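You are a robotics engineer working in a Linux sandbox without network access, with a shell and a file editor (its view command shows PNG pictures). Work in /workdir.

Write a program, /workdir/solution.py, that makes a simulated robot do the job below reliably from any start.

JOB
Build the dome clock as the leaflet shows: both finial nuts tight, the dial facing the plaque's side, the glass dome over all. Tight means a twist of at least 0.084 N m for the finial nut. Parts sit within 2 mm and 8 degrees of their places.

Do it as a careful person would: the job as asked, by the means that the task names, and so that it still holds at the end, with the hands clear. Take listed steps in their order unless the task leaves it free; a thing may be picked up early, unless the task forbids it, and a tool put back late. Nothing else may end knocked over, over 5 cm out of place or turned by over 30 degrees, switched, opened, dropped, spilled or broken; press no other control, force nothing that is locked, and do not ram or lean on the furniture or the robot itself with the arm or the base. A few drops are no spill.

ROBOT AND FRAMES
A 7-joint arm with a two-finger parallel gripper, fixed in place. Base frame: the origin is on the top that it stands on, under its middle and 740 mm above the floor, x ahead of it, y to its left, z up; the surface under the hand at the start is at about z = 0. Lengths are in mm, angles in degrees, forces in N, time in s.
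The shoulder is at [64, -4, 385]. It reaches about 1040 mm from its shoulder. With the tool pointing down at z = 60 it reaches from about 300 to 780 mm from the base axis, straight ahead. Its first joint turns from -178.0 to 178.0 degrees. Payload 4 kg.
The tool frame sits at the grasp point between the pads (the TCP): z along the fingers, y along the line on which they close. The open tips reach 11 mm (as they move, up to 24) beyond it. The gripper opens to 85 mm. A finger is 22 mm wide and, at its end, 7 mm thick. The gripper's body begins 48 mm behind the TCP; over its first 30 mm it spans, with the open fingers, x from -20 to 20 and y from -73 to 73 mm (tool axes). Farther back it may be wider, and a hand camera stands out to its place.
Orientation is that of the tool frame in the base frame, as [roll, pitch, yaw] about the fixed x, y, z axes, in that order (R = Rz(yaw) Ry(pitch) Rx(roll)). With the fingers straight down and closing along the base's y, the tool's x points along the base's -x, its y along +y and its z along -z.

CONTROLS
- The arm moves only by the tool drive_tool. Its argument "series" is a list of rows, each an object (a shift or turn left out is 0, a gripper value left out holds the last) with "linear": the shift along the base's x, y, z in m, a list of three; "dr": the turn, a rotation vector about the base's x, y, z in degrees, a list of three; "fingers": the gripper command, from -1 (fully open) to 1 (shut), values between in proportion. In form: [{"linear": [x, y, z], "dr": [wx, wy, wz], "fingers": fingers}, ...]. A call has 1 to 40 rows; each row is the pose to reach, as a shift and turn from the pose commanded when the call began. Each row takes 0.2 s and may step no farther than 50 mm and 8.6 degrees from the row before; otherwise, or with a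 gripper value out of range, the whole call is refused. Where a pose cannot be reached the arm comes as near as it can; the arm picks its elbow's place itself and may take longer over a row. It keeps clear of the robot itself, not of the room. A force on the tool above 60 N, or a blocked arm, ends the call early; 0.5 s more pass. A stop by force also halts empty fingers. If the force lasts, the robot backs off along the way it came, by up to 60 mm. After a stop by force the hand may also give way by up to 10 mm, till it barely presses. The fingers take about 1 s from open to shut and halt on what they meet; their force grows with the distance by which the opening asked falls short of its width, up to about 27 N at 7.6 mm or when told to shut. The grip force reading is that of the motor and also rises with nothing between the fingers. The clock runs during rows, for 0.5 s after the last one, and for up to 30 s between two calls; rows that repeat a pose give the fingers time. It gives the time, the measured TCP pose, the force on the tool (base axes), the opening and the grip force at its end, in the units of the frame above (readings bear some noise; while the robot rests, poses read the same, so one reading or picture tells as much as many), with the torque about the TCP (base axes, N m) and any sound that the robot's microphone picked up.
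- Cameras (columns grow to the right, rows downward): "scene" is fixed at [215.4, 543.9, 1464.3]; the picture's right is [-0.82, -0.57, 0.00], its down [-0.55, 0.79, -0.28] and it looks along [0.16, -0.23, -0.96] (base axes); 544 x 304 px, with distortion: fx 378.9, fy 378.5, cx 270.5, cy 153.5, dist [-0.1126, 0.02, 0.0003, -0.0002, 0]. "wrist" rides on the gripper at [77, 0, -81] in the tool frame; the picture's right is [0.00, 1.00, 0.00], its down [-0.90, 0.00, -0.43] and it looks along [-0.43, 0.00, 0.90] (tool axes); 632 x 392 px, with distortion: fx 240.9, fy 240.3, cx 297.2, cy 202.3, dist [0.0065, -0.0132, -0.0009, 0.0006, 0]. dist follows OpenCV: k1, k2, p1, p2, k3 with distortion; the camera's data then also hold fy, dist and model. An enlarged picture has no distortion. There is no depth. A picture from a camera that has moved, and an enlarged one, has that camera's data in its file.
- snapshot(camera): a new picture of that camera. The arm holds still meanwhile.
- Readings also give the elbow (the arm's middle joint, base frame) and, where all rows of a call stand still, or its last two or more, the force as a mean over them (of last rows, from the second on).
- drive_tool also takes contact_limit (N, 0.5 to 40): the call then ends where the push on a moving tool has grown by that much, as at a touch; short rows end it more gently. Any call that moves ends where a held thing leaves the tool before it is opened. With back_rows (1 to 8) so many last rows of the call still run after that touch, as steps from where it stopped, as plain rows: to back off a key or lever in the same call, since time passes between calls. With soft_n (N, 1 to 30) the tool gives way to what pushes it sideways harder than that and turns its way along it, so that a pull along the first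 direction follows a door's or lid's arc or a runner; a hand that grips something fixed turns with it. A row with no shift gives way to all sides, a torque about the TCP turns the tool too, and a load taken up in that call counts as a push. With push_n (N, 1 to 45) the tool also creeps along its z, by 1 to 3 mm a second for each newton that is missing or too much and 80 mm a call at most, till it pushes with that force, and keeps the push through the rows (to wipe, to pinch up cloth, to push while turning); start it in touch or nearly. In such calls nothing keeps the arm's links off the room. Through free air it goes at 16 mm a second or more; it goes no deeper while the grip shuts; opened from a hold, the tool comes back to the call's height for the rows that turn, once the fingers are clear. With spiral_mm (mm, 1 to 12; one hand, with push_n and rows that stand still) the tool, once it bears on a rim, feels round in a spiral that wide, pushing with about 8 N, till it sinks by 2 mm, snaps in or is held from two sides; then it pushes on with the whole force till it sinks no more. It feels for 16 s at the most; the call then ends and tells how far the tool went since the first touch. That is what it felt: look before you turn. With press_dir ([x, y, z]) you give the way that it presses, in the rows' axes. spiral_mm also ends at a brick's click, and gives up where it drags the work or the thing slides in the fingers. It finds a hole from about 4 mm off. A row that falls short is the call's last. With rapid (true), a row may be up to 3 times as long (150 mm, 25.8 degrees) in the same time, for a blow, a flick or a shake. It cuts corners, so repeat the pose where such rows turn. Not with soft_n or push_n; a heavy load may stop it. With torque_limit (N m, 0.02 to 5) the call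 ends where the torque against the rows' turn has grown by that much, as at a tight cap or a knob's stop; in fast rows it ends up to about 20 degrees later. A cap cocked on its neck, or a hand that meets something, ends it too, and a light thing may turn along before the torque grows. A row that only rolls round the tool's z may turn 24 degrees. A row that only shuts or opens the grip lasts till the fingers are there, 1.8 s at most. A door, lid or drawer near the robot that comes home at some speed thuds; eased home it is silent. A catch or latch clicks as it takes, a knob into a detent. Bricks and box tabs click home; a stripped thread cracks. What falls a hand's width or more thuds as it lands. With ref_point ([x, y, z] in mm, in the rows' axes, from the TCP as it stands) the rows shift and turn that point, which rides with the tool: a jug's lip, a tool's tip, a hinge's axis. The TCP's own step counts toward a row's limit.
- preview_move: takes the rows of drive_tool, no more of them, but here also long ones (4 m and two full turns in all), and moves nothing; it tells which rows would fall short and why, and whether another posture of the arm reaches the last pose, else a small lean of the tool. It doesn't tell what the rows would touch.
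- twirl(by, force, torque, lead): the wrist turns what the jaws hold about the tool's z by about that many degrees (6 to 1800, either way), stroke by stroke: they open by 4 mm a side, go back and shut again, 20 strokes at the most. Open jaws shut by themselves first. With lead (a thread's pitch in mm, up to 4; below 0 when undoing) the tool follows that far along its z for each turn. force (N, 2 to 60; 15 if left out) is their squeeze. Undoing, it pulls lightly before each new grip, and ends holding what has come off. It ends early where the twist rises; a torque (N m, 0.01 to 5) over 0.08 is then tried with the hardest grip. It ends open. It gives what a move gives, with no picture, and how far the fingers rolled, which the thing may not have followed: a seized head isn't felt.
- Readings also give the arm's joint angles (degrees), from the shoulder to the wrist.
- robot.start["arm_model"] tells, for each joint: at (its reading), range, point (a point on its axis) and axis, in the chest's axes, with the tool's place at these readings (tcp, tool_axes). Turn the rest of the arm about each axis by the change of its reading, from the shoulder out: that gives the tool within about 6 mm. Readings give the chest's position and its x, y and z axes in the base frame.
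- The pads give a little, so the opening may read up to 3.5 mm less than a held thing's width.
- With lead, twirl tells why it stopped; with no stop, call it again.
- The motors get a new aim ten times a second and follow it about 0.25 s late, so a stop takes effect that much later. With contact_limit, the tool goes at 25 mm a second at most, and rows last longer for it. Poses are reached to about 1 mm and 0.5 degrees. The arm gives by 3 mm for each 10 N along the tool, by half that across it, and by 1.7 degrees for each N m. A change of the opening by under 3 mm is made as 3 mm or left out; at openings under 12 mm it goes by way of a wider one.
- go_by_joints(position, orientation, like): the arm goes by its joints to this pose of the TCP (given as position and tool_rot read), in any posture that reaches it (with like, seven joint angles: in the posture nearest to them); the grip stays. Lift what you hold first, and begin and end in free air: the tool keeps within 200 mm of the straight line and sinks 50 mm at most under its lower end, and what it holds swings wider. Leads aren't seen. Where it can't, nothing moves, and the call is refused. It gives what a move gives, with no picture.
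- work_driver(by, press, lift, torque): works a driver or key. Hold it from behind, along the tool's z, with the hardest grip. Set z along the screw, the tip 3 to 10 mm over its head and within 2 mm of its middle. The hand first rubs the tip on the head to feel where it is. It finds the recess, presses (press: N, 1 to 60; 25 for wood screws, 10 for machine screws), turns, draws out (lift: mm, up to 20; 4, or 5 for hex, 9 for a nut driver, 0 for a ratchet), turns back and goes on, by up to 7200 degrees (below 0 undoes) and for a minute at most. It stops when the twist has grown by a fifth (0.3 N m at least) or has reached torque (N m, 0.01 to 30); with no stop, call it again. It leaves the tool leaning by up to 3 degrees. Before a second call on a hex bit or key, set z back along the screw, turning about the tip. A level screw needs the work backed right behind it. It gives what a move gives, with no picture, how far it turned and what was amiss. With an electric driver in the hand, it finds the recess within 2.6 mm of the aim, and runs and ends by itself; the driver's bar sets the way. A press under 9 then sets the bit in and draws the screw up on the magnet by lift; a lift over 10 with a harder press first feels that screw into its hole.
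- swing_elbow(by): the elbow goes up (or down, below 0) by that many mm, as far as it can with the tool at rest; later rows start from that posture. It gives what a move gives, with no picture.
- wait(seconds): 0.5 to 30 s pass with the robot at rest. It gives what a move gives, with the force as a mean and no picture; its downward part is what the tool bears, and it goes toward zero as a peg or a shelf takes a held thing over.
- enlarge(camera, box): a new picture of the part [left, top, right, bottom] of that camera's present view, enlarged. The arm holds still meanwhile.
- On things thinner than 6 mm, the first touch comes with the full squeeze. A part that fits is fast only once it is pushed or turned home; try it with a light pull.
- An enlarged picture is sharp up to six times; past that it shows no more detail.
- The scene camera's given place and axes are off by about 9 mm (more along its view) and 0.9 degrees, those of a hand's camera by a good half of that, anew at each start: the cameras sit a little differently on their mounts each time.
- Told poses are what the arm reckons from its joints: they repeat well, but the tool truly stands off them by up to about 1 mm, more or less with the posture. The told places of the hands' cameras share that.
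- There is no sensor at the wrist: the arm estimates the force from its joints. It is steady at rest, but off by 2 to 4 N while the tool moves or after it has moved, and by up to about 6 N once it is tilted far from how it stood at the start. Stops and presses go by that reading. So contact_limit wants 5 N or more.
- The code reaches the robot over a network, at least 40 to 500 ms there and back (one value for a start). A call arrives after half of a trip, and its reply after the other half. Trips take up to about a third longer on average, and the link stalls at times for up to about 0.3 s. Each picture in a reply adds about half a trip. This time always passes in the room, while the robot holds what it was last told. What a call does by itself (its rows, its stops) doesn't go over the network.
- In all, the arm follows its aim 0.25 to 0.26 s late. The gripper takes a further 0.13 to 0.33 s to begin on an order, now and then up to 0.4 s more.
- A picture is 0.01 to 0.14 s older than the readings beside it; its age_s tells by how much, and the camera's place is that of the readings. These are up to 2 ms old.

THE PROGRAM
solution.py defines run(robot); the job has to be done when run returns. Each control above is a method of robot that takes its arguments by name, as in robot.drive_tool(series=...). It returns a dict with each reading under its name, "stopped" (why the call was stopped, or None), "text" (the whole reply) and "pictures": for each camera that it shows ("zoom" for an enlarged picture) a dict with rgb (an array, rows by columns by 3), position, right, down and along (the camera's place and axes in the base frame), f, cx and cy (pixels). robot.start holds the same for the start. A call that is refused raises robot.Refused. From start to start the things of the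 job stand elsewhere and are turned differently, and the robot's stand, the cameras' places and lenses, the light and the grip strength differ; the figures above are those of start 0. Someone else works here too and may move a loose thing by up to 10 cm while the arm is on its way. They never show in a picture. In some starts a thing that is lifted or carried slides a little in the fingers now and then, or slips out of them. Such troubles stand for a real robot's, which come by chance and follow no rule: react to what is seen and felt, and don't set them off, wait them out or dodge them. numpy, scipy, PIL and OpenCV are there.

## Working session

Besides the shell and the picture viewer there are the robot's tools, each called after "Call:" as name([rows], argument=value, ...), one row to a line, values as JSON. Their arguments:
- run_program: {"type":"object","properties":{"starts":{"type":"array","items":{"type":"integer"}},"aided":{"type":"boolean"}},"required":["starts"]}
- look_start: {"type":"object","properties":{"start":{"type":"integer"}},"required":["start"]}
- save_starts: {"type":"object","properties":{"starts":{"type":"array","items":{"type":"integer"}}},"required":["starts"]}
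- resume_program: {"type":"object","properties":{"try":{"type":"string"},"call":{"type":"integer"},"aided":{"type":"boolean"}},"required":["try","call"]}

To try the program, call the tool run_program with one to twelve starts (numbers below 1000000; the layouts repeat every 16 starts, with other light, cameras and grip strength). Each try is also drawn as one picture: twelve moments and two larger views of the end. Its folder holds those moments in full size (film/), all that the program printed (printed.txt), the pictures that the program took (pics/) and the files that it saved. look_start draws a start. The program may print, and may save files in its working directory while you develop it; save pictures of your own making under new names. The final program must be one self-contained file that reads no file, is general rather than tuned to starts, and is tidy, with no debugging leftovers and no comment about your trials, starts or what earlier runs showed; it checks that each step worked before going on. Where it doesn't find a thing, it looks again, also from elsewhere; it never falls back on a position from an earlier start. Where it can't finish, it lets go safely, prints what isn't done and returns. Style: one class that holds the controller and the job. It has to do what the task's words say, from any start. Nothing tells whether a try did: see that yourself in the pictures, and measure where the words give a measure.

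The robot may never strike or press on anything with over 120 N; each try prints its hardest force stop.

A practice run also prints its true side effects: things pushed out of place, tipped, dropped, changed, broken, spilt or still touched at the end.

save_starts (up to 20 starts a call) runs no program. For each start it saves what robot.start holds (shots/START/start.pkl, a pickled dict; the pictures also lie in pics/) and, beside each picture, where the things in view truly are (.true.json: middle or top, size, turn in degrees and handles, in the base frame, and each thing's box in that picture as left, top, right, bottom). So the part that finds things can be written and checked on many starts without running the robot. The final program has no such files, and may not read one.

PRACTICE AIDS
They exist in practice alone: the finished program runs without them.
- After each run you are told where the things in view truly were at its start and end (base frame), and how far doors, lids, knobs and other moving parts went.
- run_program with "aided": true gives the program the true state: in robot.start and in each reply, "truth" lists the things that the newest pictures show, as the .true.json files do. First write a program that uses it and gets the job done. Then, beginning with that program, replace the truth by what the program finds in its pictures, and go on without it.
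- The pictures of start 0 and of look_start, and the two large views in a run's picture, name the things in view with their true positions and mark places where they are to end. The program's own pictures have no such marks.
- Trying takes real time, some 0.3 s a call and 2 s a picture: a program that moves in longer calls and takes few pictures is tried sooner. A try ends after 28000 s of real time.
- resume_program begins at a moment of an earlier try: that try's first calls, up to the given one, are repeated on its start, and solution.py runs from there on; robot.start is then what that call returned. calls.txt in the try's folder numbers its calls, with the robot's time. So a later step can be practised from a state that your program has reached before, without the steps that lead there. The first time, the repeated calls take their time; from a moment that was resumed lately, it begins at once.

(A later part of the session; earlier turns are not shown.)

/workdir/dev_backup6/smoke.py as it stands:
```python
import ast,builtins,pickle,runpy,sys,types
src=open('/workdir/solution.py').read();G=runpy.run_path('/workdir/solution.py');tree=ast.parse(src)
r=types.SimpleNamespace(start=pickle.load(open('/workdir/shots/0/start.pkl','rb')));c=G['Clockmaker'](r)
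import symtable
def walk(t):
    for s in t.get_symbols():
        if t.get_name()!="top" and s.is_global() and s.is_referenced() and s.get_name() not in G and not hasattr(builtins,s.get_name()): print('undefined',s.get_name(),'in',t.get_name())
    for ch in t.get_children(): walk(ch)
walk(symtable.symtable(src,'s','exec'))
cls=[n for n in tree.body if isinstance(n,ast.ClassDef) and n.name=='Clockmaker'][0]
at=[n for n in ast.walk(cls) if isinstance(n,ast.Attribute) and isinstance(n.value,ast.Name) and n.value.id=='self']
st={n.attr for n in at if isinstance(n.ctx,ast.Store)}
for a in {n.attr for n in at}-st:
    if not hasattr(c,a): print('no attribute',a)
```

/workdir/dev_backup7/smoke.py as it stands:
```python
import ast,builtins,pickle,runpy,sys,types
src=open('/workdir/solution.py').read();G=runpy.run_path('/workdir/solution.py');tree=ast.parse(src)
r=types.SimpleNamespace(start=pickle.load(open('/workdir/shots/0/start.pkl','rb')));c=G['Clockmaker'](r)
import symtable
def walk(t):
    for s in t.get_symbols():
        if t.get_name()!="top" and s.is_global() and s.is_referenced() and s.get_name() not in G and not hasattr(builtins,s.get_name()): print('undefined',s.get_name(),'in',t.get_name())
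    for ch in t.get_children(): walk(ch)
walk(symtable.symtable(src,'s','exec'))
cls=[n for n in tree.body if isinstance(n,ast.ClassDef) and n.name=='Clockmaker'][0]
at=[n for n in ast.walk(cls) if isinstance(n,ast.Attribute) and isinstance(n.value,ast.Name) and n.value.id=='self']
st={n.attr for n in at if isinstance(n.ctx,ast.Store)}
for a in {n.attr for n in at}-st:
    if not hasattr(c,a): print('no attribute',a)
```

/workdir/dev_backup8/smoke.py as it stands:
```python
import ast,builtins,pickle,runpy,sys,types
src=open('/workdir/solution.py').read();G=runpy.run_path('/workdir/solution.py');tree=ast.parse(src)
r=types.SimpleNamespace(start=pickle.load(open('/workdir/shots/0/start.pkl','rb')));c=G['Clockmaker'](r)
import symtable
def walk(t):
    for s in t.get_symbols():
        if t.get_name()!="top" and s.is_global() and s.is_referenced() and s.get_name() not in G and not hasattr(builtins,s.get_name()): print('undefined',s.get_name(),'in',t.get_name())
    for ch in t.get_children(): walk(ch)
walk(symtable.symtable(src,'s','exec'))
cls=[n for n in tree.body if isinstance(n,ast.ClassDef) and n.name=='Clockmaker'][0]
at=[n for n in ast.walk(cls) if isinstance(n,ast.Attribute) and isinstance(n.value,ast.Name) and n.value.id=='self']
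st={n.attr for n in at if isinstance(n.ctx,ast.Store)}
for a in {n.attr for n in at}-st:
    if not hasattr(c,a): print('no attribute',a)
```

Call:
run_program(starts=[206,205,207,208,209,210,211,212,213,214,215,216])

```text
start 206: the program ran to its end; ended at 2446 s after 1219 calls; force stops 0; side effects: none; picture: runs/036_start206/film.png
truly, at the start (base frame, mm): dome clock base middle [569.0, 95.0, 50.0], turned -164.0 degrees; guard cup middle [414.0, 230.0, 7.0], turned 52.0 degrees; pendulum carrier middle [359.0, 172.0, 29.0], turned -88.0 degrees; pendulum ball middle [554.0, 396.0, 8.0], turned -121.0 degrees; pendulum ball middle [602.0, 344.0, 17.0], turned 83.0 degrees; pendulum ball middle [492.0, 273.0, 8.0], turned 74.0 degrees; pendulum ball middle [615.0, -34.0, 8.0], turned -154.0 degrees; fluted column middle [773.0, 245.0, 37.0], turned -142.0 degrees; fluted column middle [714.0, 199.0, 37.0], turned -142.0 degrees; clock platform middle [393.0, 18.0, 25.0], turned -135.0 degrees; dome clock movement middle [375.0, -172.0, 27.0], turned -125.0 degrees; dial crest middle [404.0, -56.0, 27.0], turned -135.0 degrees; glass dome middle [251.0, -135.0, 89.0], turned -120.0 degrees; finial nut middle [285.0, 113.0, 7.0], turned -48.0 degrees; finial nut middle [495.0, -85.0, 16.0], turned -91.0 degrees; movement parts board middle [414.0, -4.0, 11.0], turned -135.0 degrees
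truly, at the end (base frame, mm): dome clock base middle [569.0, 96.0, 50.0], turned -165.0 degrees; pendulum ball middle [549.0, 106.0, 44.0], turned -107.0 degrees; pendulum ball middle [587.0, 84.0, 44.0], turned 29.0 degrees; pendulum ball middle [580.0, 114.0, 44.0], turned 108.0 degrees; column plinth middle [606.0, 105.0, 25.0], turned -69.0 degrees; fluted column middle [606.0, 105.0, 58.0], turned -143.0 degrees; clock platform middle [569.0, 95.0, 91.0], turned 15.0 degrees; dome clock movement middle [569.0, 97.0, 117.0], turned -165.0 degrees; dial crest middle [570.0, 95.0, 146.0], turned 15.0 degrees; glass dome middle [568.0, 96.0, 103.0], turned -75.0 degrees; finial nut middle [607.0, 105.0, 102.0], turned -71.0 degrees; leaflet middle [742.0, -77.0, 133.0], turned -135.0 degrees; movement parts board middle [413.0, -3.0, 11.0], turned -135.0 degrees; pendulum parts board middle [685.0, 284.0, 13.0], turned -142.0 degrees
The clock is built.
MB 258 calls 1219 cpu 195

start 205: the program ran to its end; ended at 3146 s after 1550 calls; force stops 0; side effects: none; picture: runs/036_start205/film.png
truly, at the start (base frame, mm): dome clock base middle [470.0, 214.0, 50.0], turned -4.0 degrees; guard cup middle [367.0, -43.0, 7.0], turned 6.0 degrees; pendulum carrier middle [506.0, 324.0, 29.0], turned -94.0 degrees; pendulum ball middle [294.0, 234.0, 17.0], turned 86.0 degrees; pendulum ball middle [272.0, 321.0, 8.0], turned 53.0 degrees; pendulum ball middle [468.0, 107.0, 8.0], turned -162.0 degrees; column plinth middle [513.0, 7.0, 5.0], turned 45.0 degrees; fluted column middle [235.0, 280.0, 37.0], turned 0.0 degrees; fluted column middle [310.0, 280.0, 37.0], turned 0.0 degrees; clock platform middle [667.0, 171.0, 25.0], turned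 2.0 degrees; dome clock movement middle [665.0, -18.0, 27.0], turned -13.0 degrees; dial crest middle [710.0, 232.0, 27.0], turned 2.0 degrees; glass dome middle [824.0, 207.0, 89.0], turned 8.0 degrees; finial nut middle [454.0, 5.0, 7.0], turned 18.0 degrees; finial nut middle [812.0, 378.0, 7.0], turned 93.0 degrees
truly, at the end (base frame, mm): dome clock base middle [469.0, 214.0, 50.0], turned -4.0 degrees; guard cup middle [469.0, 214.0, 27.0], turned 79.0 degrees; pendulum carrier middle [469.0, 214.0, 54.0], turned -94.0 degrees; pendulum ball middle [452.0, 200.0, 44.0], turned 180.0 degrees; pendulum ball middle [483.0, 198.0, 44.0], turned 43.0 degrees; pendulum ball middle [454.0, 230.0, 44.0], turned 73.0 degrees; column plinth middle [508.0, 211.0, 25.0], turned 136.0 degrees; fluted column middle [430.0, 217.0, 58.0], turned -26.0 degrees; column plinth middle [430.0, 217.0, 25.0], turned -29.0 degrees; fluted column middle [508.0, 212.0, 58.0], turned -40.0 degrees; clock platform middle [469.0, 214.0, 91.0], turned -4.0 degrees; dome clock movement middle [468.0, 212.0, 117.0], turned -4.0 degrees; dial crest middle [468.0, 214.0, 146.0], turned -4.0 degrees; glass dome middle [468.0, 214.0, 103.0], turned 38.0 degrees; finial nut middle [508.0, 212.0, 102.0], turned -143.0 degrees; finial nut middle [430.0, 217.0, 102.0], turned 152.0 degrees
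A mishap: the pendulum ball is no longer where it was.
A mishap: the finial nut slipped out of the fingers.
A mishap: the movement slipped out of the fingers.
A mishap: a move was stopped: stopped in row 8: the held thing left the tool; the commanded pose is now the measured one.
A mishap: the movement slipped out of the fingers.
The clock is built.
MB 272 calls 1550 cpu 252

start 207: the program ran to its end; ended at 2556 s after 1301 calls; force stops 0; side effects: none; picture: runs/036_start207/film.png
truly, at the start (base frame, mm): dome clock base middle [455.0, 37.0, 50.0], turned -131.0 degrees; guard cup middle [660.0, 73.0, 7.0], turned -49.0 degrees; pendulum carrier middle [579.0, 268.0, 36.0], turned -2.0 degrees; pendulum ball middle [557.0, 380.0, 8.0], turned 106.0 degrees; pendulum ball middle [499.0, 168.0, 8.0], turned 46.0 degrees; pendulum ball middle [579.0, -2.0, 8.0], turned 80.0 degrees; pendulum ball middle [587.0, -48.0, 8.0], turned 49.0 degrees; column plinth middle [524.0, -34.0, 5.0], turned 80.0 degrees; fluted column middle [679.0, 239.0, 37.0], turned -119.0 degrees; column plinth middle [506.0, 258.0, 14.0], turned 67.0 degrees; fluted column middle [642.0, 174.0, 37.0], turned -119.0 degrees; clock platform middle [322.0, -53.0, 25.0], turned -135.0 degrees; dome clock movement middle [363.0, 182.0, 27.0], turned -168.0 degrees; dial crest middle [333.0, -126.0, 27.0], turned -135.0 degrees; glass dome middle [228.0, -219.0, 89.0], turned 61.0 degrees; finial nut middle [381.0, -257.0, 7.0], turned -6.0 degrees
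truly, at the end (base frame, mm): dome clock base middle [456.0, 39.0, 50.0], turned -131.0 degrees; guard cup middle [457.0, 38.0, 27.0], turned -48.0 degrees; pendulum carrier middle [457.0, 38.0, 54.0], turned -42.0 degrees; pendulum ball middle [435.0, 37.0, 44.0], turned 140.0 degrees; pendulum ball middle [456.0, 60.0, 44.0], turned 88.0 degrees; column plinth middle [431.0, 9.0, 25.0], turned 57.0 degrees; fluted column middle [483.0, 67.0, 58.0], turned -136.0 degrees; column plinth middle [483.0, 68.0, 25.0], turned 31.0 degrees; fluted column middle [431.0, 9.0, 58.0], turned -130.0 degrees; clock platform middle [457.0, 38.0, 91.0], turned -131.0 degrees; dome clock movement middle [456.0, 40.0, 117.0], turned -131.0 degrees; dial crest middle [458.0, 38.0, 146.0], turned -131.0 degrees; glass dome middle [457.0, 38.0, 103.0], turned 121.0 degrees; finial nut middle [483.0, 67.0, 102.0], turned 65.0 degrees; finial nut middle [431.0, 9.0, 102.0], turned 45.0 degrees; movement parts board middle [343.0, -74.0, 11.0], turned -135.0 degrees
A mishap: the pendulum ball is no longer where it was.
The clock is built.
MB 263 calls 1301 cpu 201

start 208: the program ran to its end; ended at 2820 s after 1416 calls; force stops 0; side effects: none; picture: runs/036_start208/film.png
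truly, at the start (base frame, mm): dome clock base middle [486.0, 109.0, 50.0], turned -45.0 degrees; guard cup middle [626.0, 142.0, 7.0], turned 10.0 degrees; pendulum carrier middle [629.0, 357.0, 38.0], turned 113.0 degrees; pendulum ball middle [706.0, 404.0, 8.0], turned -39.0 degrees; pendulum ball middle [370.0, 238.0, 8.0], turned 60.0 degrees; pendulum ball middle [523.0, 470.0, 8.0], turned 22.0 degrees; pendulum ball middle [471.0, 386.0, 8.0], turned 162.0 degrees; column plinth middle [440.0, 239.0, 5.0], turned 80.0 degrees; fluted column middle [668.0, 272.0, 37.0], turned -135.0 degrees; column plinth middle [407.0, 194.0, 5.0], turned 137.0 degrees; fluted column middle [615.0, 219.0, 37.0], turned -135.0 degrees; clock platform middle [295.0, 51.0, 25.0], turned -135.0 degrees; dome clock movement middle [300.0, 298.0, 27.0], turned -152.0 degrees; dial crest middle [307.0, -22.0, 27.0], turned -135.0 degrees; glass dome middle [304.0, -209.0, 89.0], turned -170.0 degrees; finial nut middle [453.0, -45.0, 7.0], turned -30.0 degrees
truly, at the end (base frame, mm): dome clock base middle [486.0, 110.0, 50.0], turned -45.0 degrees; guard cup middle [487.0, 111.0, 27.0], turned 13.0 degrees; pendulum carrier middle [487.0, 111.0, 54.0], turned 135.0 degrees; pendulum ball middle [509.0, 111.0, 44.0], turned -109.0 degrees; pendulum ball middle [487.0, 132.0, 44.0], turned -76.0 degrees; column plinth middle [459.0, 138.0, 25.0], turned 74.0 degrees; fluted column middle [459.0, 138.0, 58.0], turned -115.0 degrees; column plinth middle [514.0, 84.0, 25.0], turned 164.0 degrees; fluted column middle [514.0, 83.0, 58.0], turned -166.0 degrees; clock platform middle [487.0, 111.0, 91.0], turned 135.0 degrees; dome clock movement middle [485.0, 109.0, 117.0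], turned -44.0 degrees; dial crest middle [487.0, 111.0, 146.0], turned 136.0 degrees; glass dome middle [487.0, 111.0, 103.0], turned -110.0 degrees; finial nut middle [514.0, 83.0, 102.0], turned 111.0 degrees; finial nut middle [459.0, 138.0, 102.0], turned 139.0 degrees; leaflet middle [635.0, -41.0, 133.0], turned -135.0 degrees
A mishap: the guard cup is no longer where it was.
The clock is built.
MB 266 calls 1416 cpu 215

start 209: the program ran to its end; ended at 2530 s after 1282 calls; force stops 0; side effects: none; picture: runs/036_start209/film.png
truly, at the start (base frame, mm): dome clock base middle [339.0, 341.0, 50.0], turned 123.0 degrees; guard cup middle [468.0, 553.0, 7.0], turned -38.0 degrees; pendulum carrier middle [703.0, 446.0, 29.0], turned 104.0 degrees; pendulum ball middle [742.0, 409.0, 8.0], turned -85.0 degrees; pendulum ball middle [621.0, 322.0, 17.0], turned -40.0 degrees; pendulum ball middle [489.0, 156.0, 8.0], turned 143.0 degrees; pendulum ball middle [551.0, 238.0, 8.0], turned 32.0 degrees; column plinth middle [513.0, 200.0, 5.0], turned -85.0 degrees; fluted column middle [671.0, 342.0, 37.0], turned -136.0 degrees; column plinth middle [460.0, 289.0, 5.0], turned 43.0 degrees; fluted column middle [617.0, 289.0, 37.0], turned -136.0 degrees; clock platform middle [268.0, 146.0, 25.0], turned -135.0 degrees; dome clock movement middle [430.0, 52.0, 30.0], turned 134.0 degrees; dial crest middle [279.0, 72.0, 27.0], turned -135.0 degrees; glass dome middle [241.0, -60.0, 89.0], turned -136.0 degrees; finial nut middle [442.0, 166.0, 7.0], turned 138.0 degrees
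truly, at the end (base frame, mm): dome clock base middle [337.0, 340.0, 50.0], turned 122.0 degrees; pendulum carrier middle [337.0, 341.0, 54.0], turned 33.0 degrees; pendulum ball middle [342.0, 362.0, 44.0], turned -128.0 degrees; pendulum ball middle [332.0, 319.0, 44.0], turned 134.0 degrees; pendulum ball middle [358.0, 336.0, 44.0], turned 117.0 degrees; pendulum ball middle [315.0, 345.0, 44.0], turned 29.0 degrees; column plinth middle [357.0, 307.0, 25.0], turned -53.0 degrees; fluted column middle [357.0, 307.0, 58.0], turned -2.0 degrees; fluted column middle [316.0, 373.0, 58.0], turned -158.0 degrees; clock platform middle [336.0, 340.0, 91.0], turned -58.0 degrees; dome clock movement middle [338.0, 341.0, 117.0], turned 122.0 degrees; dial crest middle [336.0, 340.0, 146.0], turned -58.0 degrees; glass dome middle [336.0, 340.0, 103.0], turned -91.0 degrees; finial nut middle [316.0, 373.0, 102.0], turned 133.0 degrees; finial nut middle [358.0, 307.0, 102.0], turned 132.0 degrees; movement parts board middle [289.0, 125.0, 11.0], turned -135.0 degrees
A mishap: the finial nut is no longer where it was.
The clock is built.
MB 265 calls 1282 cpu 196

start 210: the program ran to its end; ended at 3048 s after 1455 calls; force stops 0; side effects: none; picture: runs/036_start210/film.png
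truly, at the start (base frame, mm): dome clock base middle [306.0, 370.0, 50.0], turned -166.0 degrees; guard cup middle [164.0, 508.0, 7.0], turned 140.0 degrees; pendulum carrier middle [122.0, 569.0, 29.0], turned -112.0 degrees; pendulum ball middle [447.0, 681.0, 17.0], turned -103.0 degrees; pendulum ball middle [126.0, 321.0, 8.0], turned -37.0 degrees; pendulum ball middle [398.0, 507.0, 17.0], turned 57.0 degrees; pendulum ball middle [161.0, 709.0, 8.0], turned -39.0 degrees; column plinth middle [195.0, 421.0, 5.0], turned 115.0 degrees; fluted column middle [424.0, 644.0, 37.0], turned -98.0 degrees; column plinth middle [443.0, 409.0, 5.0], turned 11.0 degrees; fluted column middle [413.0, 570.0, 37.0], turned -98.0 degrees; clock platform middle [284.0, 186.0, 25.0], turned -89.0 degrees; dome clock movement middle [427.0, 318.0, 27.0], turned 98.0 degrees; dial crest middle [344.0, 143.0, 27.0], turned -89.0 degrees; glass dome middle [327.0, -8.0, 89.0], turned 160.0 degrees; finial nut middle [152.0, 219.0, 7.0], turned -165.0 degrees
truly, at the end (base frame, mm): dome clock base middle [306.0, 370.0, 50.0], turned -166.0 degrees; guard cup middle [306.0, 368.0, 27.0], turned -178.0 degrees; pendulum carrier middle [306.0, 368.0, 54.0], turned -166.0 degrees; pendulum ball middle [317.0, 387.0, 44.0], turned 10.0 degrees; pendulum ball middle [287.0, 379.0, 44.0], turned -90.0 degrees; column plinth middle [344.0, 378.0, 25.0], turned 107.0 degrees; fluted column middle [344.0, 378.0, 58.0], turned -82.0 degrees; column plinth middle [268.0, 359.0, 25.0], turned 113.0 degrees; fluted column middle [269.0, 359.0, 58.0], turned -97.0 degrees; clock platform middle [306.0, 369.0, 91.0], turned 14.0 degrees; dome clock movement middle [306.0, 371.0,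 117.0], turned -166.0 degrees; dial crest middle [306.0, 368.0, 146.0], turned 14.0 degrees; glass dome middle [305.0, 369.0, 103.0], turned -140.0 degrees; finial nut middle [268.0, 359.0, 102.0], turned -2.0 degrees; finial nut middle [344.0, 379.0, 102.0], turned 61.0 degrees; leaflet middle [578.0, 375.0, 133.0], turned -91.0 degrees
A mishap: the finial nut slipped out of the fingers.
A mishap: there is no clear way for the arm.
A mishap: the crest slipped out of the fingers.
The clock is built.
MB 263 calls 1455 cpu 218

start 211: the program ran to its end; ended at 3107 s after 1252 calls; force stops 0; side effects: none; picture: runs/036_start211/film.png
truly, at the start (base frame, mm): dome clock base middle [509.0, 156.0, 50.0], turned -135.0 degrees; guard cup middle [664.0, 113.0, 7.0], turned 167.0 degrees; pendulum carrier middle [455.0, 252.0, 29.0], turned -54.0 degrees; pendulum ball middle [450.0, 318.0, 8.0], turned 164.0 degrees; pendulum ball middle [756.0, 441.0, 8.0], turned -71.0 degrees; pendulum ball middle [710.0, 151.0, 8.0], turned -7.0 degrees; pendulum ball middle [690.0, 268.0, 17.0], turned 154.0 degrees; column plinth middle [412.0, 485.0, 5.0], turned -125.0 degrees; fluted column middle [760.0, 300.0, 37.0], turned -133.0 degrees; column plinth middle [536.0, 38.0, 5.0], turned -47.0 degrees; fluted column middle [709.0, 246.0, 37.0], turned -133.0 degrees; clock platform middle [356.0, 40.0, 25.0], turned -140.0 degrees; dome clock movement middle [294.0, 272.0, 27.0], turned 11.0 degrees; dial crest middle [362.0, -34.0, 27.0], turned -140.0 degrees; glass dome middle [262.0, -114.0, 89.0], turned -113.0 degrees; finial nut middle [389.0, -93.0, 16.0], turned 47.0 degrees
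truly, at the end (base frame, mm): dome clock base middle [509.0, 156.0, 50.0], turned -135.0 degrees; guard cup middle [510.0, 155.0, 27.0], turned -179.0 degrees; pendulum carrier middle [510.0, 155.0, 54.0], turned -46.0 degrees; pendulum ball middle [509.0, 133.0, 44.0], turned 79.0 degrees; pendulum ball middle [532.0, 154.0, 44.0], turned 141.0 degrees; column plinth middle [538.0, 183.0, 25.0], turned -159.0 degrees; fluted column middle [537.0, 183.0, 58.0], turned -133.0 degrees; column plinth middle [482.0, 128.0, 25.0], turned -94.0 degrees; clock platform middle [510.0, 155.0, 91.0], turned -135.0 degrees; dome clock movement middle [509.0, 157.0, 117.0], turned -135.0 degrees; dial crest middle [511.0, 155.0, 146.0], turned -136.0 degrees; glass dome middle [510.0, 155.0, 103.0], turned -68.0 degrees; finial nut middle [537.0, 183.0, 102.0], turned 0.0 degrees; finial nut middle [482.0, 128.0, 102.0], turned -31.0 degrees; leaflet middle [706.0, -41.0, 133.0], turned -135.0 degrees; movement parts board middle [376.0, 18.0, 11.0], turned -140.0 degrees
The clock is built.
MB 266 calls 1252 cpu 179

start 212: the program ran to its end; ended at 2678 s after 1367 calls; force stops 0; side effects: none; picture: runs/036_start212/film.png
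truly, at the start (base frame, mm): dome clock base middle [532.0, 75.0, 50.0], turned 42.0 degrees; guard cup middle [820.0, 252.0, 7.0], turned -10.0 degrees; pendulum carrier middle [488.0, 311.0, 29.0], turned 64.0 degrees; pendulum ball middle [428.0, 189.0, 8.0], turned 170.0 degrees; pendulum ball middle [512.0, 215.0, 8.0], turned 100.0 degrees; pendulum ball middle [801.0, 261.0, 8.0], turned -174.0 degrees; pendulum ball middle [660.0, 206.0, 17.0], turned -30.0 degrees; column plinth middle [594.0, 251.0, 14.0], turned -126.0 degrees; fluted column middle [744.0, 191.0, 37.0], turned -136.0 degrees; column plinth middle [621.0, 15.0, 5.0], turned -27.0 degrees; fluted column middle [690.0, 139.0, 37.0], turned -136.0 degrees; clock platform middle [377.0, -22.0, 25.0], turned -136.0 degrees; dome clock movement middle [406.0, 145.0, 27.0], turned -35.0 degrees; dial crest middle [387.0, -96.0, 27.0], turned -136.0 degrees; glass dome middle [216.0, -156.0, 89.0], turned -118.0 degrees; finial nut middle [287.0, 164.0, 7.0], turned -66.0 degrees
truly, at the end (base frame, mm): dome clock base middle [532.0, 75.0, 50.0], turned 41.0 degrees; guard cup middle [532.0, 76.0, 27.0], turned -163.0 degrees; pendulum carrier middle [532.0, 76.0, 54.0], turned 40.0 degrees; pendulum ball middle [534.0, 98.0, 44.0], turned 180.0 degrees; pendulum ball middle [510.0, 78.0, 44.0], turned -66.0 degrees; column plinth middle [503.0, 50.0, 25.0], turned -146.0 degrees; fluted column middle [503.0, 50.0, 58.0], turned -107.0 degrees; column plinth middle [561.0, 101.0, 25.0], turned -76.0 degrees; fluted column middle [561.0, 101.0, 58.0], turned -121.0 degrees; clock platform middle [532.0, 76.0, 91.0], turned -139.0 degrees; dome clock movement middle [534.0, 74.0, 117.0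], turned 42.0 degrees; dial crest middle [532.0, 76.0, 146.0], turned -138.0 degrees; glass dome middle [532.0, 76.0, 103.0], turned -34.0 degrees; finial nut middle [561.0, 101.0, 102.0], turned 38.0 degrees; finial nut middle [503.0, 50.0, 102.0], turned 10.0 degrees; leaflet middle [706.0, -112.0, 133.0], turned -135.0 degrees
A mishap: the glass dome is no longer where it was.
The clock is built.
MB 260 calls 1367 cpu 185

start 213: the program ran to its end; ended at 2911 s after 1480 calls; force stops 0; side effects: none; picture: runs/036_start213/film.png
truly, at the start (base frame, mm): dome clock base middle [464.0, 123.0, 50.0], turned -133.0 degrees; guard cup middle [539.0, 199.0, 12.0], turned 6.0 degrees; pendulum carrier middle [678.0, 251.0, 38.0], turned -141.0 degrees; pendulum ball middle [754.0, 149.0, 8.0], turned -28.0 degrees; pendulum ball middle [308.0, 163.0, 8.0], turned -166.0 degrees; pendulum ball middle [602.0, 375.0, 17.0], turned -21.0 degrees; pendulum ball middle [608.0, 81.0, 8.0], turned 120.0 degrees; column plinth middle [436.0, 340.0, 5.0], turned 35.0 degrees; fluted column middle [743.0, 260.0, 37.0], turned -118.0 degrees; column plinth middle [535.0, 375.0, 5.0], turned 31.0 degrees; fluted column middle [708.0, 194.0, 37.0], turned -118.0 degrees; clock platform middle [350.0, -11.0, 25.0], turned -133.0 degrees; dome clock movement middle [354.0, 221.0, 27.0], turned -122.0 degrees; dial crest middle [364.0, -84.0, 27.0], turned -133.0 degrees; glass dome middle [288.0, -243.0, 89.0], turned 161.0 degrees; finial nut middle [450.0, -140.0, 7.0], turned -159.0 degrees
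truly, at the end (base frame, mm): dome clock base middle [462.0, 121.0, 50.0], turned -133.0 degrees; guard cup middle [462.0, 121.0, 27.0], turned 176.0 degrees; pendulum carrier middle [463.0, 121.0, 54.0], turned -133.0 degrees; pendulum ball middle [441.0, 120.0, 44.0], turned 87.0 degrees; pendulum ball middle [485.0, 121.0, 44.0], turned -88.0 degrees; pendulum ball middle [464.0, 99.0, 44.0], turned 139.0 degrees; column plinth middle [436.0, 92.0, 25.0], turned -6.0 degrees; fluted column middle [489.0, 149.0, 58.0], turned -116.0 degrees; column plinth middle [489.0, 149.0, 25.0], turned -30.0 degrees; fluted column middle [436.0, 92.0, 58.0], turned -117.0 degrees; clock platform middle [463.0, 121.0, 91.0], turned -133.0 degrees; dome clock movement middle [461.0, 122.0, 117.0], turned -133.0 degrees; dial crest middle [463.0, 120.0, 146.0], turned -133.0 degrees; glass dome middle [462.0, 121.0, 103.0], turned -139.0 degrees; finial nut middle [489.0, 149.0, 102.0], turned 94.0 degrees; finial nut middle [436.0, 92.0, 102.0], turned 131.0 degrees
The clock is built.
MB 265 calls 1480 cpu 198

start 214: the program ran to its end; ended at 2716 s after 1327 calls; force stops 0; side effects: none; picture: runs/036_start214/film.png
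truly, at the start (base frame, mm): dome clock base middle [566.0, 101.0, 50.0], turned -134.0 degrees; guard cup middle [719.0, 129.0, 11.0], turned -43.0 degrees; pendulum carrier middle [518.0, 354.0, 29.0], turned 139.0 degrees; pendulum ball middle [776.0, 391.0, 8.0], turned 124.0 degrees; pendulum ball middle [764.0, 353.0, 8.0], turned -13.0 degrees; pendulum ball middle [530.0, 340.0, 8.0], turned 45.0 degrees; pendulum ball middle [627.0, 432.0, 8.0], turned 117.0 degrees; column plinth middle [653.0, 271.0, 14.0], turned -10.0 degrees; fluted column middle [774.0, 237.0, 37.0], turned -135.0 degrees; column plinth middle [450.0, 363.0, 5.0], turned 168.0 degrees; fluted column middle [721.0, 184.0, 37.0], turned -135.0 degrees; clock platform middle [325.0, 52.0, 25.0], turned -131.0 degrees; dome clock movement middle [680.0, 59.0, 27.0], turned -21.0 degrees; dial crest middle [341.0, -20.0, 27.0], turned -131.0 degrees; glass dome middle [241.0, -147.0, 89.0], turned -40.0 degrees; finial nut middle [475.0, 295.0, 7.0], turned -122.0 degrees
truly, at the end (base frame, mm): dome clock base middle [567.0, 101.0, 50.0], turned -135.0 degrees; guard cup middle [567.0, 100.0, 27.0], turned 76.0 degrees; pendulum carrier middle [567.0, 100.0, 54.0], turned 136.0 degrees; pendulum ball middle [568.0, 78.0, 44.0], turned 89.0 degrees; pendulum ball middle [589.0, 101.0, 44.0], turned 33.0 degrees; column plinth middle [540.0, 73.0, 25.0], turned -53.0 degrees; fluted column middle [595.0, 128.0, 58.0], turned -169.0 degrees; column plinth middle [595.0, 128.0, 25.0], turned 134.0 degrees; fluted column middle [540.0, 73.0, 58.0], turned -75.0 degrees; clock platform middle [568.0, 101.0, 91.0], turned -135.0 degrees; dome clock movement middle [566.0, 103.0,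 117.0], turned -135.0 degrees; dial crest middle [568.0, 101.0, 146.0], turned -135.0 degrees; glass dome middle [567.0, 100.0, 103.0], turned 20.0 degrees; finial nut middle [595.0, 128.0, 102.0], turned 66.0 degrees; finial nut middle [540.0, 73.0, 102.0], turned -46.0 degrees; leaflet middle [742.0, -77.0, 133.0], turned -135.0 degrees
The clock is built.
MB 263 calls 1327 cpu 180

start 215: the program ran to its end; ended at 3191 s after 1656 calls; force stops 0; side effects: none; picture: runs/036_start215/film.png
truly, at the start (base frame, mm): dome clock base middle [473.0, 149.0, 50.0], turned -134.0 degrees; guard cup middle [716.0, 288.0, 16.0], turned -80.0 degrees; pendulum carrier middle [517.0, 480.0, 29.0], turned 50.0 degrees; pendulum ball middle [571.0, 274.0, 17.0], turned -88.0 degrees; pendulum ball middle [499.0, 421.0, 8.0], turned -160.0 degrees; pendulum ball middle [658.0, 391.0, 8.0], turned 50.0 degrees; pendulum ball middle [303.0, 265.0, 8.0], turned -170.0 degrees; column plinth middle [648.0, 430.0, 5.0], turned 144.0 degrees; fluted column middle [668.0, 272.0, 37.0], turned -135.0 degrees; column plinth middle [749.0, 203.0, 5.0], turned -153.0 degrees; fluted column middle [615.0, 219.0, 37.0], turned -135.0 degrees; clock platform middle [305.0, 49.0, 25.0], turned -136.0 degrees; dome clock movement middle [172.0, 259.0, 27.0], turned 43.0 degrees; dial crest middle [315.0, -25.0, 27.0], turned -136.0 degrees; glass dome middle [196.0, -125.0, 89.0], turned 152.0 degrees; finial nut middle [311.0, 196.0, 7.0], turned -108.0 degrees
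truly, at the end (base frame, mm): dome clock base middle [473.0, 149.0, 50.0], turned -134.0 degrees; guard cup middle [474.0, 148.0, 27.0], turned -82.0 degrees; pendulum carrier middle [474.0, 148.0, 54.0], turned 46.0 degrees; pendulum ball middle [474.0, 126.0, 44.0], turned -48.0 degrees; pendulum ball middle [496.0, 149.0, 44.0], turned 149.0 degrees; column plinth middle [501.0, 176.0, 25.0], turned 71.0 degrees; fluted column middle [500.0, 176.0, 58.0], turned -136.0 degrees; column plinth middle [447.0, 120.0, 25.0], turned -163.0 degrees; clock platform middle [474.0, 148.0, 91.0], turned -134.0 degrees; dome clock movement middle [472.0, 150.0, 117.0], turned -134.0 degrees; dial crest middle [474.0, 148.0, 146.0], turned -134.0 degrees; glass dome middle [474.0, 148.0, 103.0], turned -163.0 degrees; finial nut middle [501.0, 176.0, 102.0], turned 98.0 degrees; leaflet middle [639.0, -35.0, 133.0], turned -137.0 degrees; pendulum parts board middle [576.0, 300.0, 13.0], turned -135.0 degrees; movement parts board middle [325.0, 27.0, 11.0], turned -136.0 degrees
A mishap: the pendulum ball is no longer where it was.
A mishap: the column plinth slipped out of the fingers.
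A mishap: a move was stopped: the held thing left the tool; the commanded pose is now the measured one.
A mishap: the movement slipped out of the fingers.
A mishap: a move was stopped: the held thing left the tool; the commanded pose is now the measured one.
A mishap: the movement slipped out of the fingers.
A mishap: the crest slipped out of the fingers.
A mishap: the fingers missed the crest.
The clock is built.
MB 269 calls 1656 cpu 255

start 216: the program ran to its end; ended at 2737 s after 1342 calls; force stops 0; side effects: none; picture: runs/036_start216/film.png
truly, at the start (base frame, mm): dome clock base middle [368.0, 58.0, 50.0], turned 134.0 degrees; guard cup middle [435.0, -56.0, 7.0], turned 99.0 degrees; pendulum carrier middle [689.0, 220.0, 27.0], turned 68.0 degrees; pendulum ball middle [605.0, 136.0, 17.0], turned -143.0 degrees; pendulum ball middle [482.0, -3.0, 8.0], turned 17.0 degrees; pendulum ball middle [501.0, 209.0, 17.0], turned 14.0 degrees; pendulum ball middle [723.0, 122.0, 8.0], turned -165.0 degrees; column plinth middle [346.0, 223.0, 5.0], turned 122.0 degrees; fluted column middle [668.0, 131.0, 37.0], turned -135.0 degrees; column plinth middle [738.0, 53.0, 5.0], turned -127.0 degrees; fluted column middle [615.0, 78.0, 37.0], turned -135.0 degrees; clock platform middle [286.0, -88.0, 25.0], turned -135.0 degrees; dome clock movement middle [395.0, -230.0, 27.0], turned 56.0 degrees; dial crest middle [298.0, -162.0, 27.0], turned -135.0 degrees; glass dome middle [141.0, -224.0, 89.0], turned 119.0 degrees; finial nut middle [299.0, 129.0, 7.0], turned -80.0 degrees
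truly, at the end (base frame, mm): dome clock base middle [369.0, 59.0, 50.0], turned 134.0 degrees; pendulum carrier middle [369.0, 58.0, 54.0], turned -135.0 degrees; pendulum ball middle [347.0, 58.0, 44.0], turned -37.0 degrees; pendulum ball middle [391.0, 58.0, 44.0], turned 62.0 degrees; pendulum ball middle [369.0, 80.0, 44.0], turned 127.0 degrees; column plinth middle [341.0, 86.0, 25.0], turned 94.0 degrees; fluted column middle [395.0, 30.0, 58.0], turned 154.0 degrees; fluted column middle [341.0, 86.0, 58.0], turned 106.0 degrees; clock platform middle [368.0, 58.0, 91.0], turned 134.0 degrees; dome clock movement middle [370.0, 59.0, 117.0], turned 134.0 degrees; dial crest middle [368.0, 57.0, 146.0], turned -46.0 degrees; glass dome middle [369.0, 58.0, 103.0], turned -166.0 degrees; finial nut middle [395.0, 30.0, 102.0], turned 85.0 degrees; finial nut middle [341.0, 86.0, 102.0], turned 26.0 degrees; movement parts board middle [308.0, -110.0, 11.0], turned -135.0 degrees; pendulum parts board middle [576.0, 159.0, 13.0], turned -135.0 degrees
A mishap: the pendulum ball is no longer where it was.
A mishap: the finial nut slipped out of the fingers.
The clock is built.
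MB 264 calls 1342 cpu 234
```

```bash
cd /workdir && ls && cat dev/prod.sh && ls -d tries/* 2>/dev/null | tail -20
```

```text
__pycache__
dev
dev_backup1
dev_backup2
dev_backup3
dev_backup4
dev_backup5
dev_backup6
dev_backup7
dev_backup8
dev_backup9
pics
prod_v1.py
prod_v2.py
runs
shots
show_truth.py
solution.py
start0
#!/bin/bash
cd /workdir; python3 - <<'P'
import re
s='\n'.join(open(f'dev/{p}.py').read() for p in 'p1 p2 p3 p4 p4b p5 p6 p7'.split())+'\n\ndef run(robot):\n    Clockmaker(robot).build()\n'
s=re.sub(r'\n{3,}(?=    )','\n\n',s)
s=re.sub(r'\n{2,}(?=# -----|def |class |@lru)',lambda m:'\n\n\n',s)
s=re.sub(r'(\n# -----.*)\n{3}',r'\1\n\n',s)
open('solution.py','w').write(s)
P
python3 -m py_compile solution.py; OMP_NUM_THREADS=1 python3 dev/smoke.py; wc -l solution.py
```

```bash
cd /workdir && cat dev/lg; ls runs | tail -14; dev/lg 036_start215 0 5000 'slip|Slip|level|datum|lost|Lost|Mishap|miss' 170 | head -60
```

```text
#!/bin/bash
# lg run from to [regex] [width]
awk -F'[][]' -v a=$2 -v b=$3 '$2>=a && $2<=b' /workdir/runs/$1*/log.txt | grep -v 'off aim\|TEXT' | grep -E "${4:-.}" | sed -e 's/, / /g; s/\.[0-9]\([] ]\)/\1/g; s/  */ /g; s/{.contact_limit.: /L/; s/; the commanded.*//; s/ t [0-9.]*//; s/pendulum //; s/stopped in row/row/; s/the force on the tool changed by as much as was asked/touch/' | cut -c1-${5:-150}
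035_start205
035_start206
036_start205
036_start206
036_start207
036_start208
036_start209
036_start210
036_start211
036_start212
036_start213
036_start214
036_start215
036_start216
[65] == find_level cpu 17
[780] !! TROUBLE in insert the column plinth slipped out of the fingers
[780] !! TROUBLE in assemble the column plinth slipped out of the fingers
[1188] !! TROUBLE in set_down the movement slipped out of the fingers
[1188] !! TROUBLE in recover the movement slipped out of the fingers
[1282] !! TROUBLE in set_down the movement slipped out of the fingers
[1282] !! TROUBLE in recover the movement slipped out of the fingers
[1476] !! TROUBLE in insert the crest slipped out of the fingers
[1476] !! TROUBLE in assemble the crest slipped out of the fingers
[1518] !! TROUBLE in pick the fingers missed the crest
[1518] !! TROUBLE in assemble the fingers missed the crest
```

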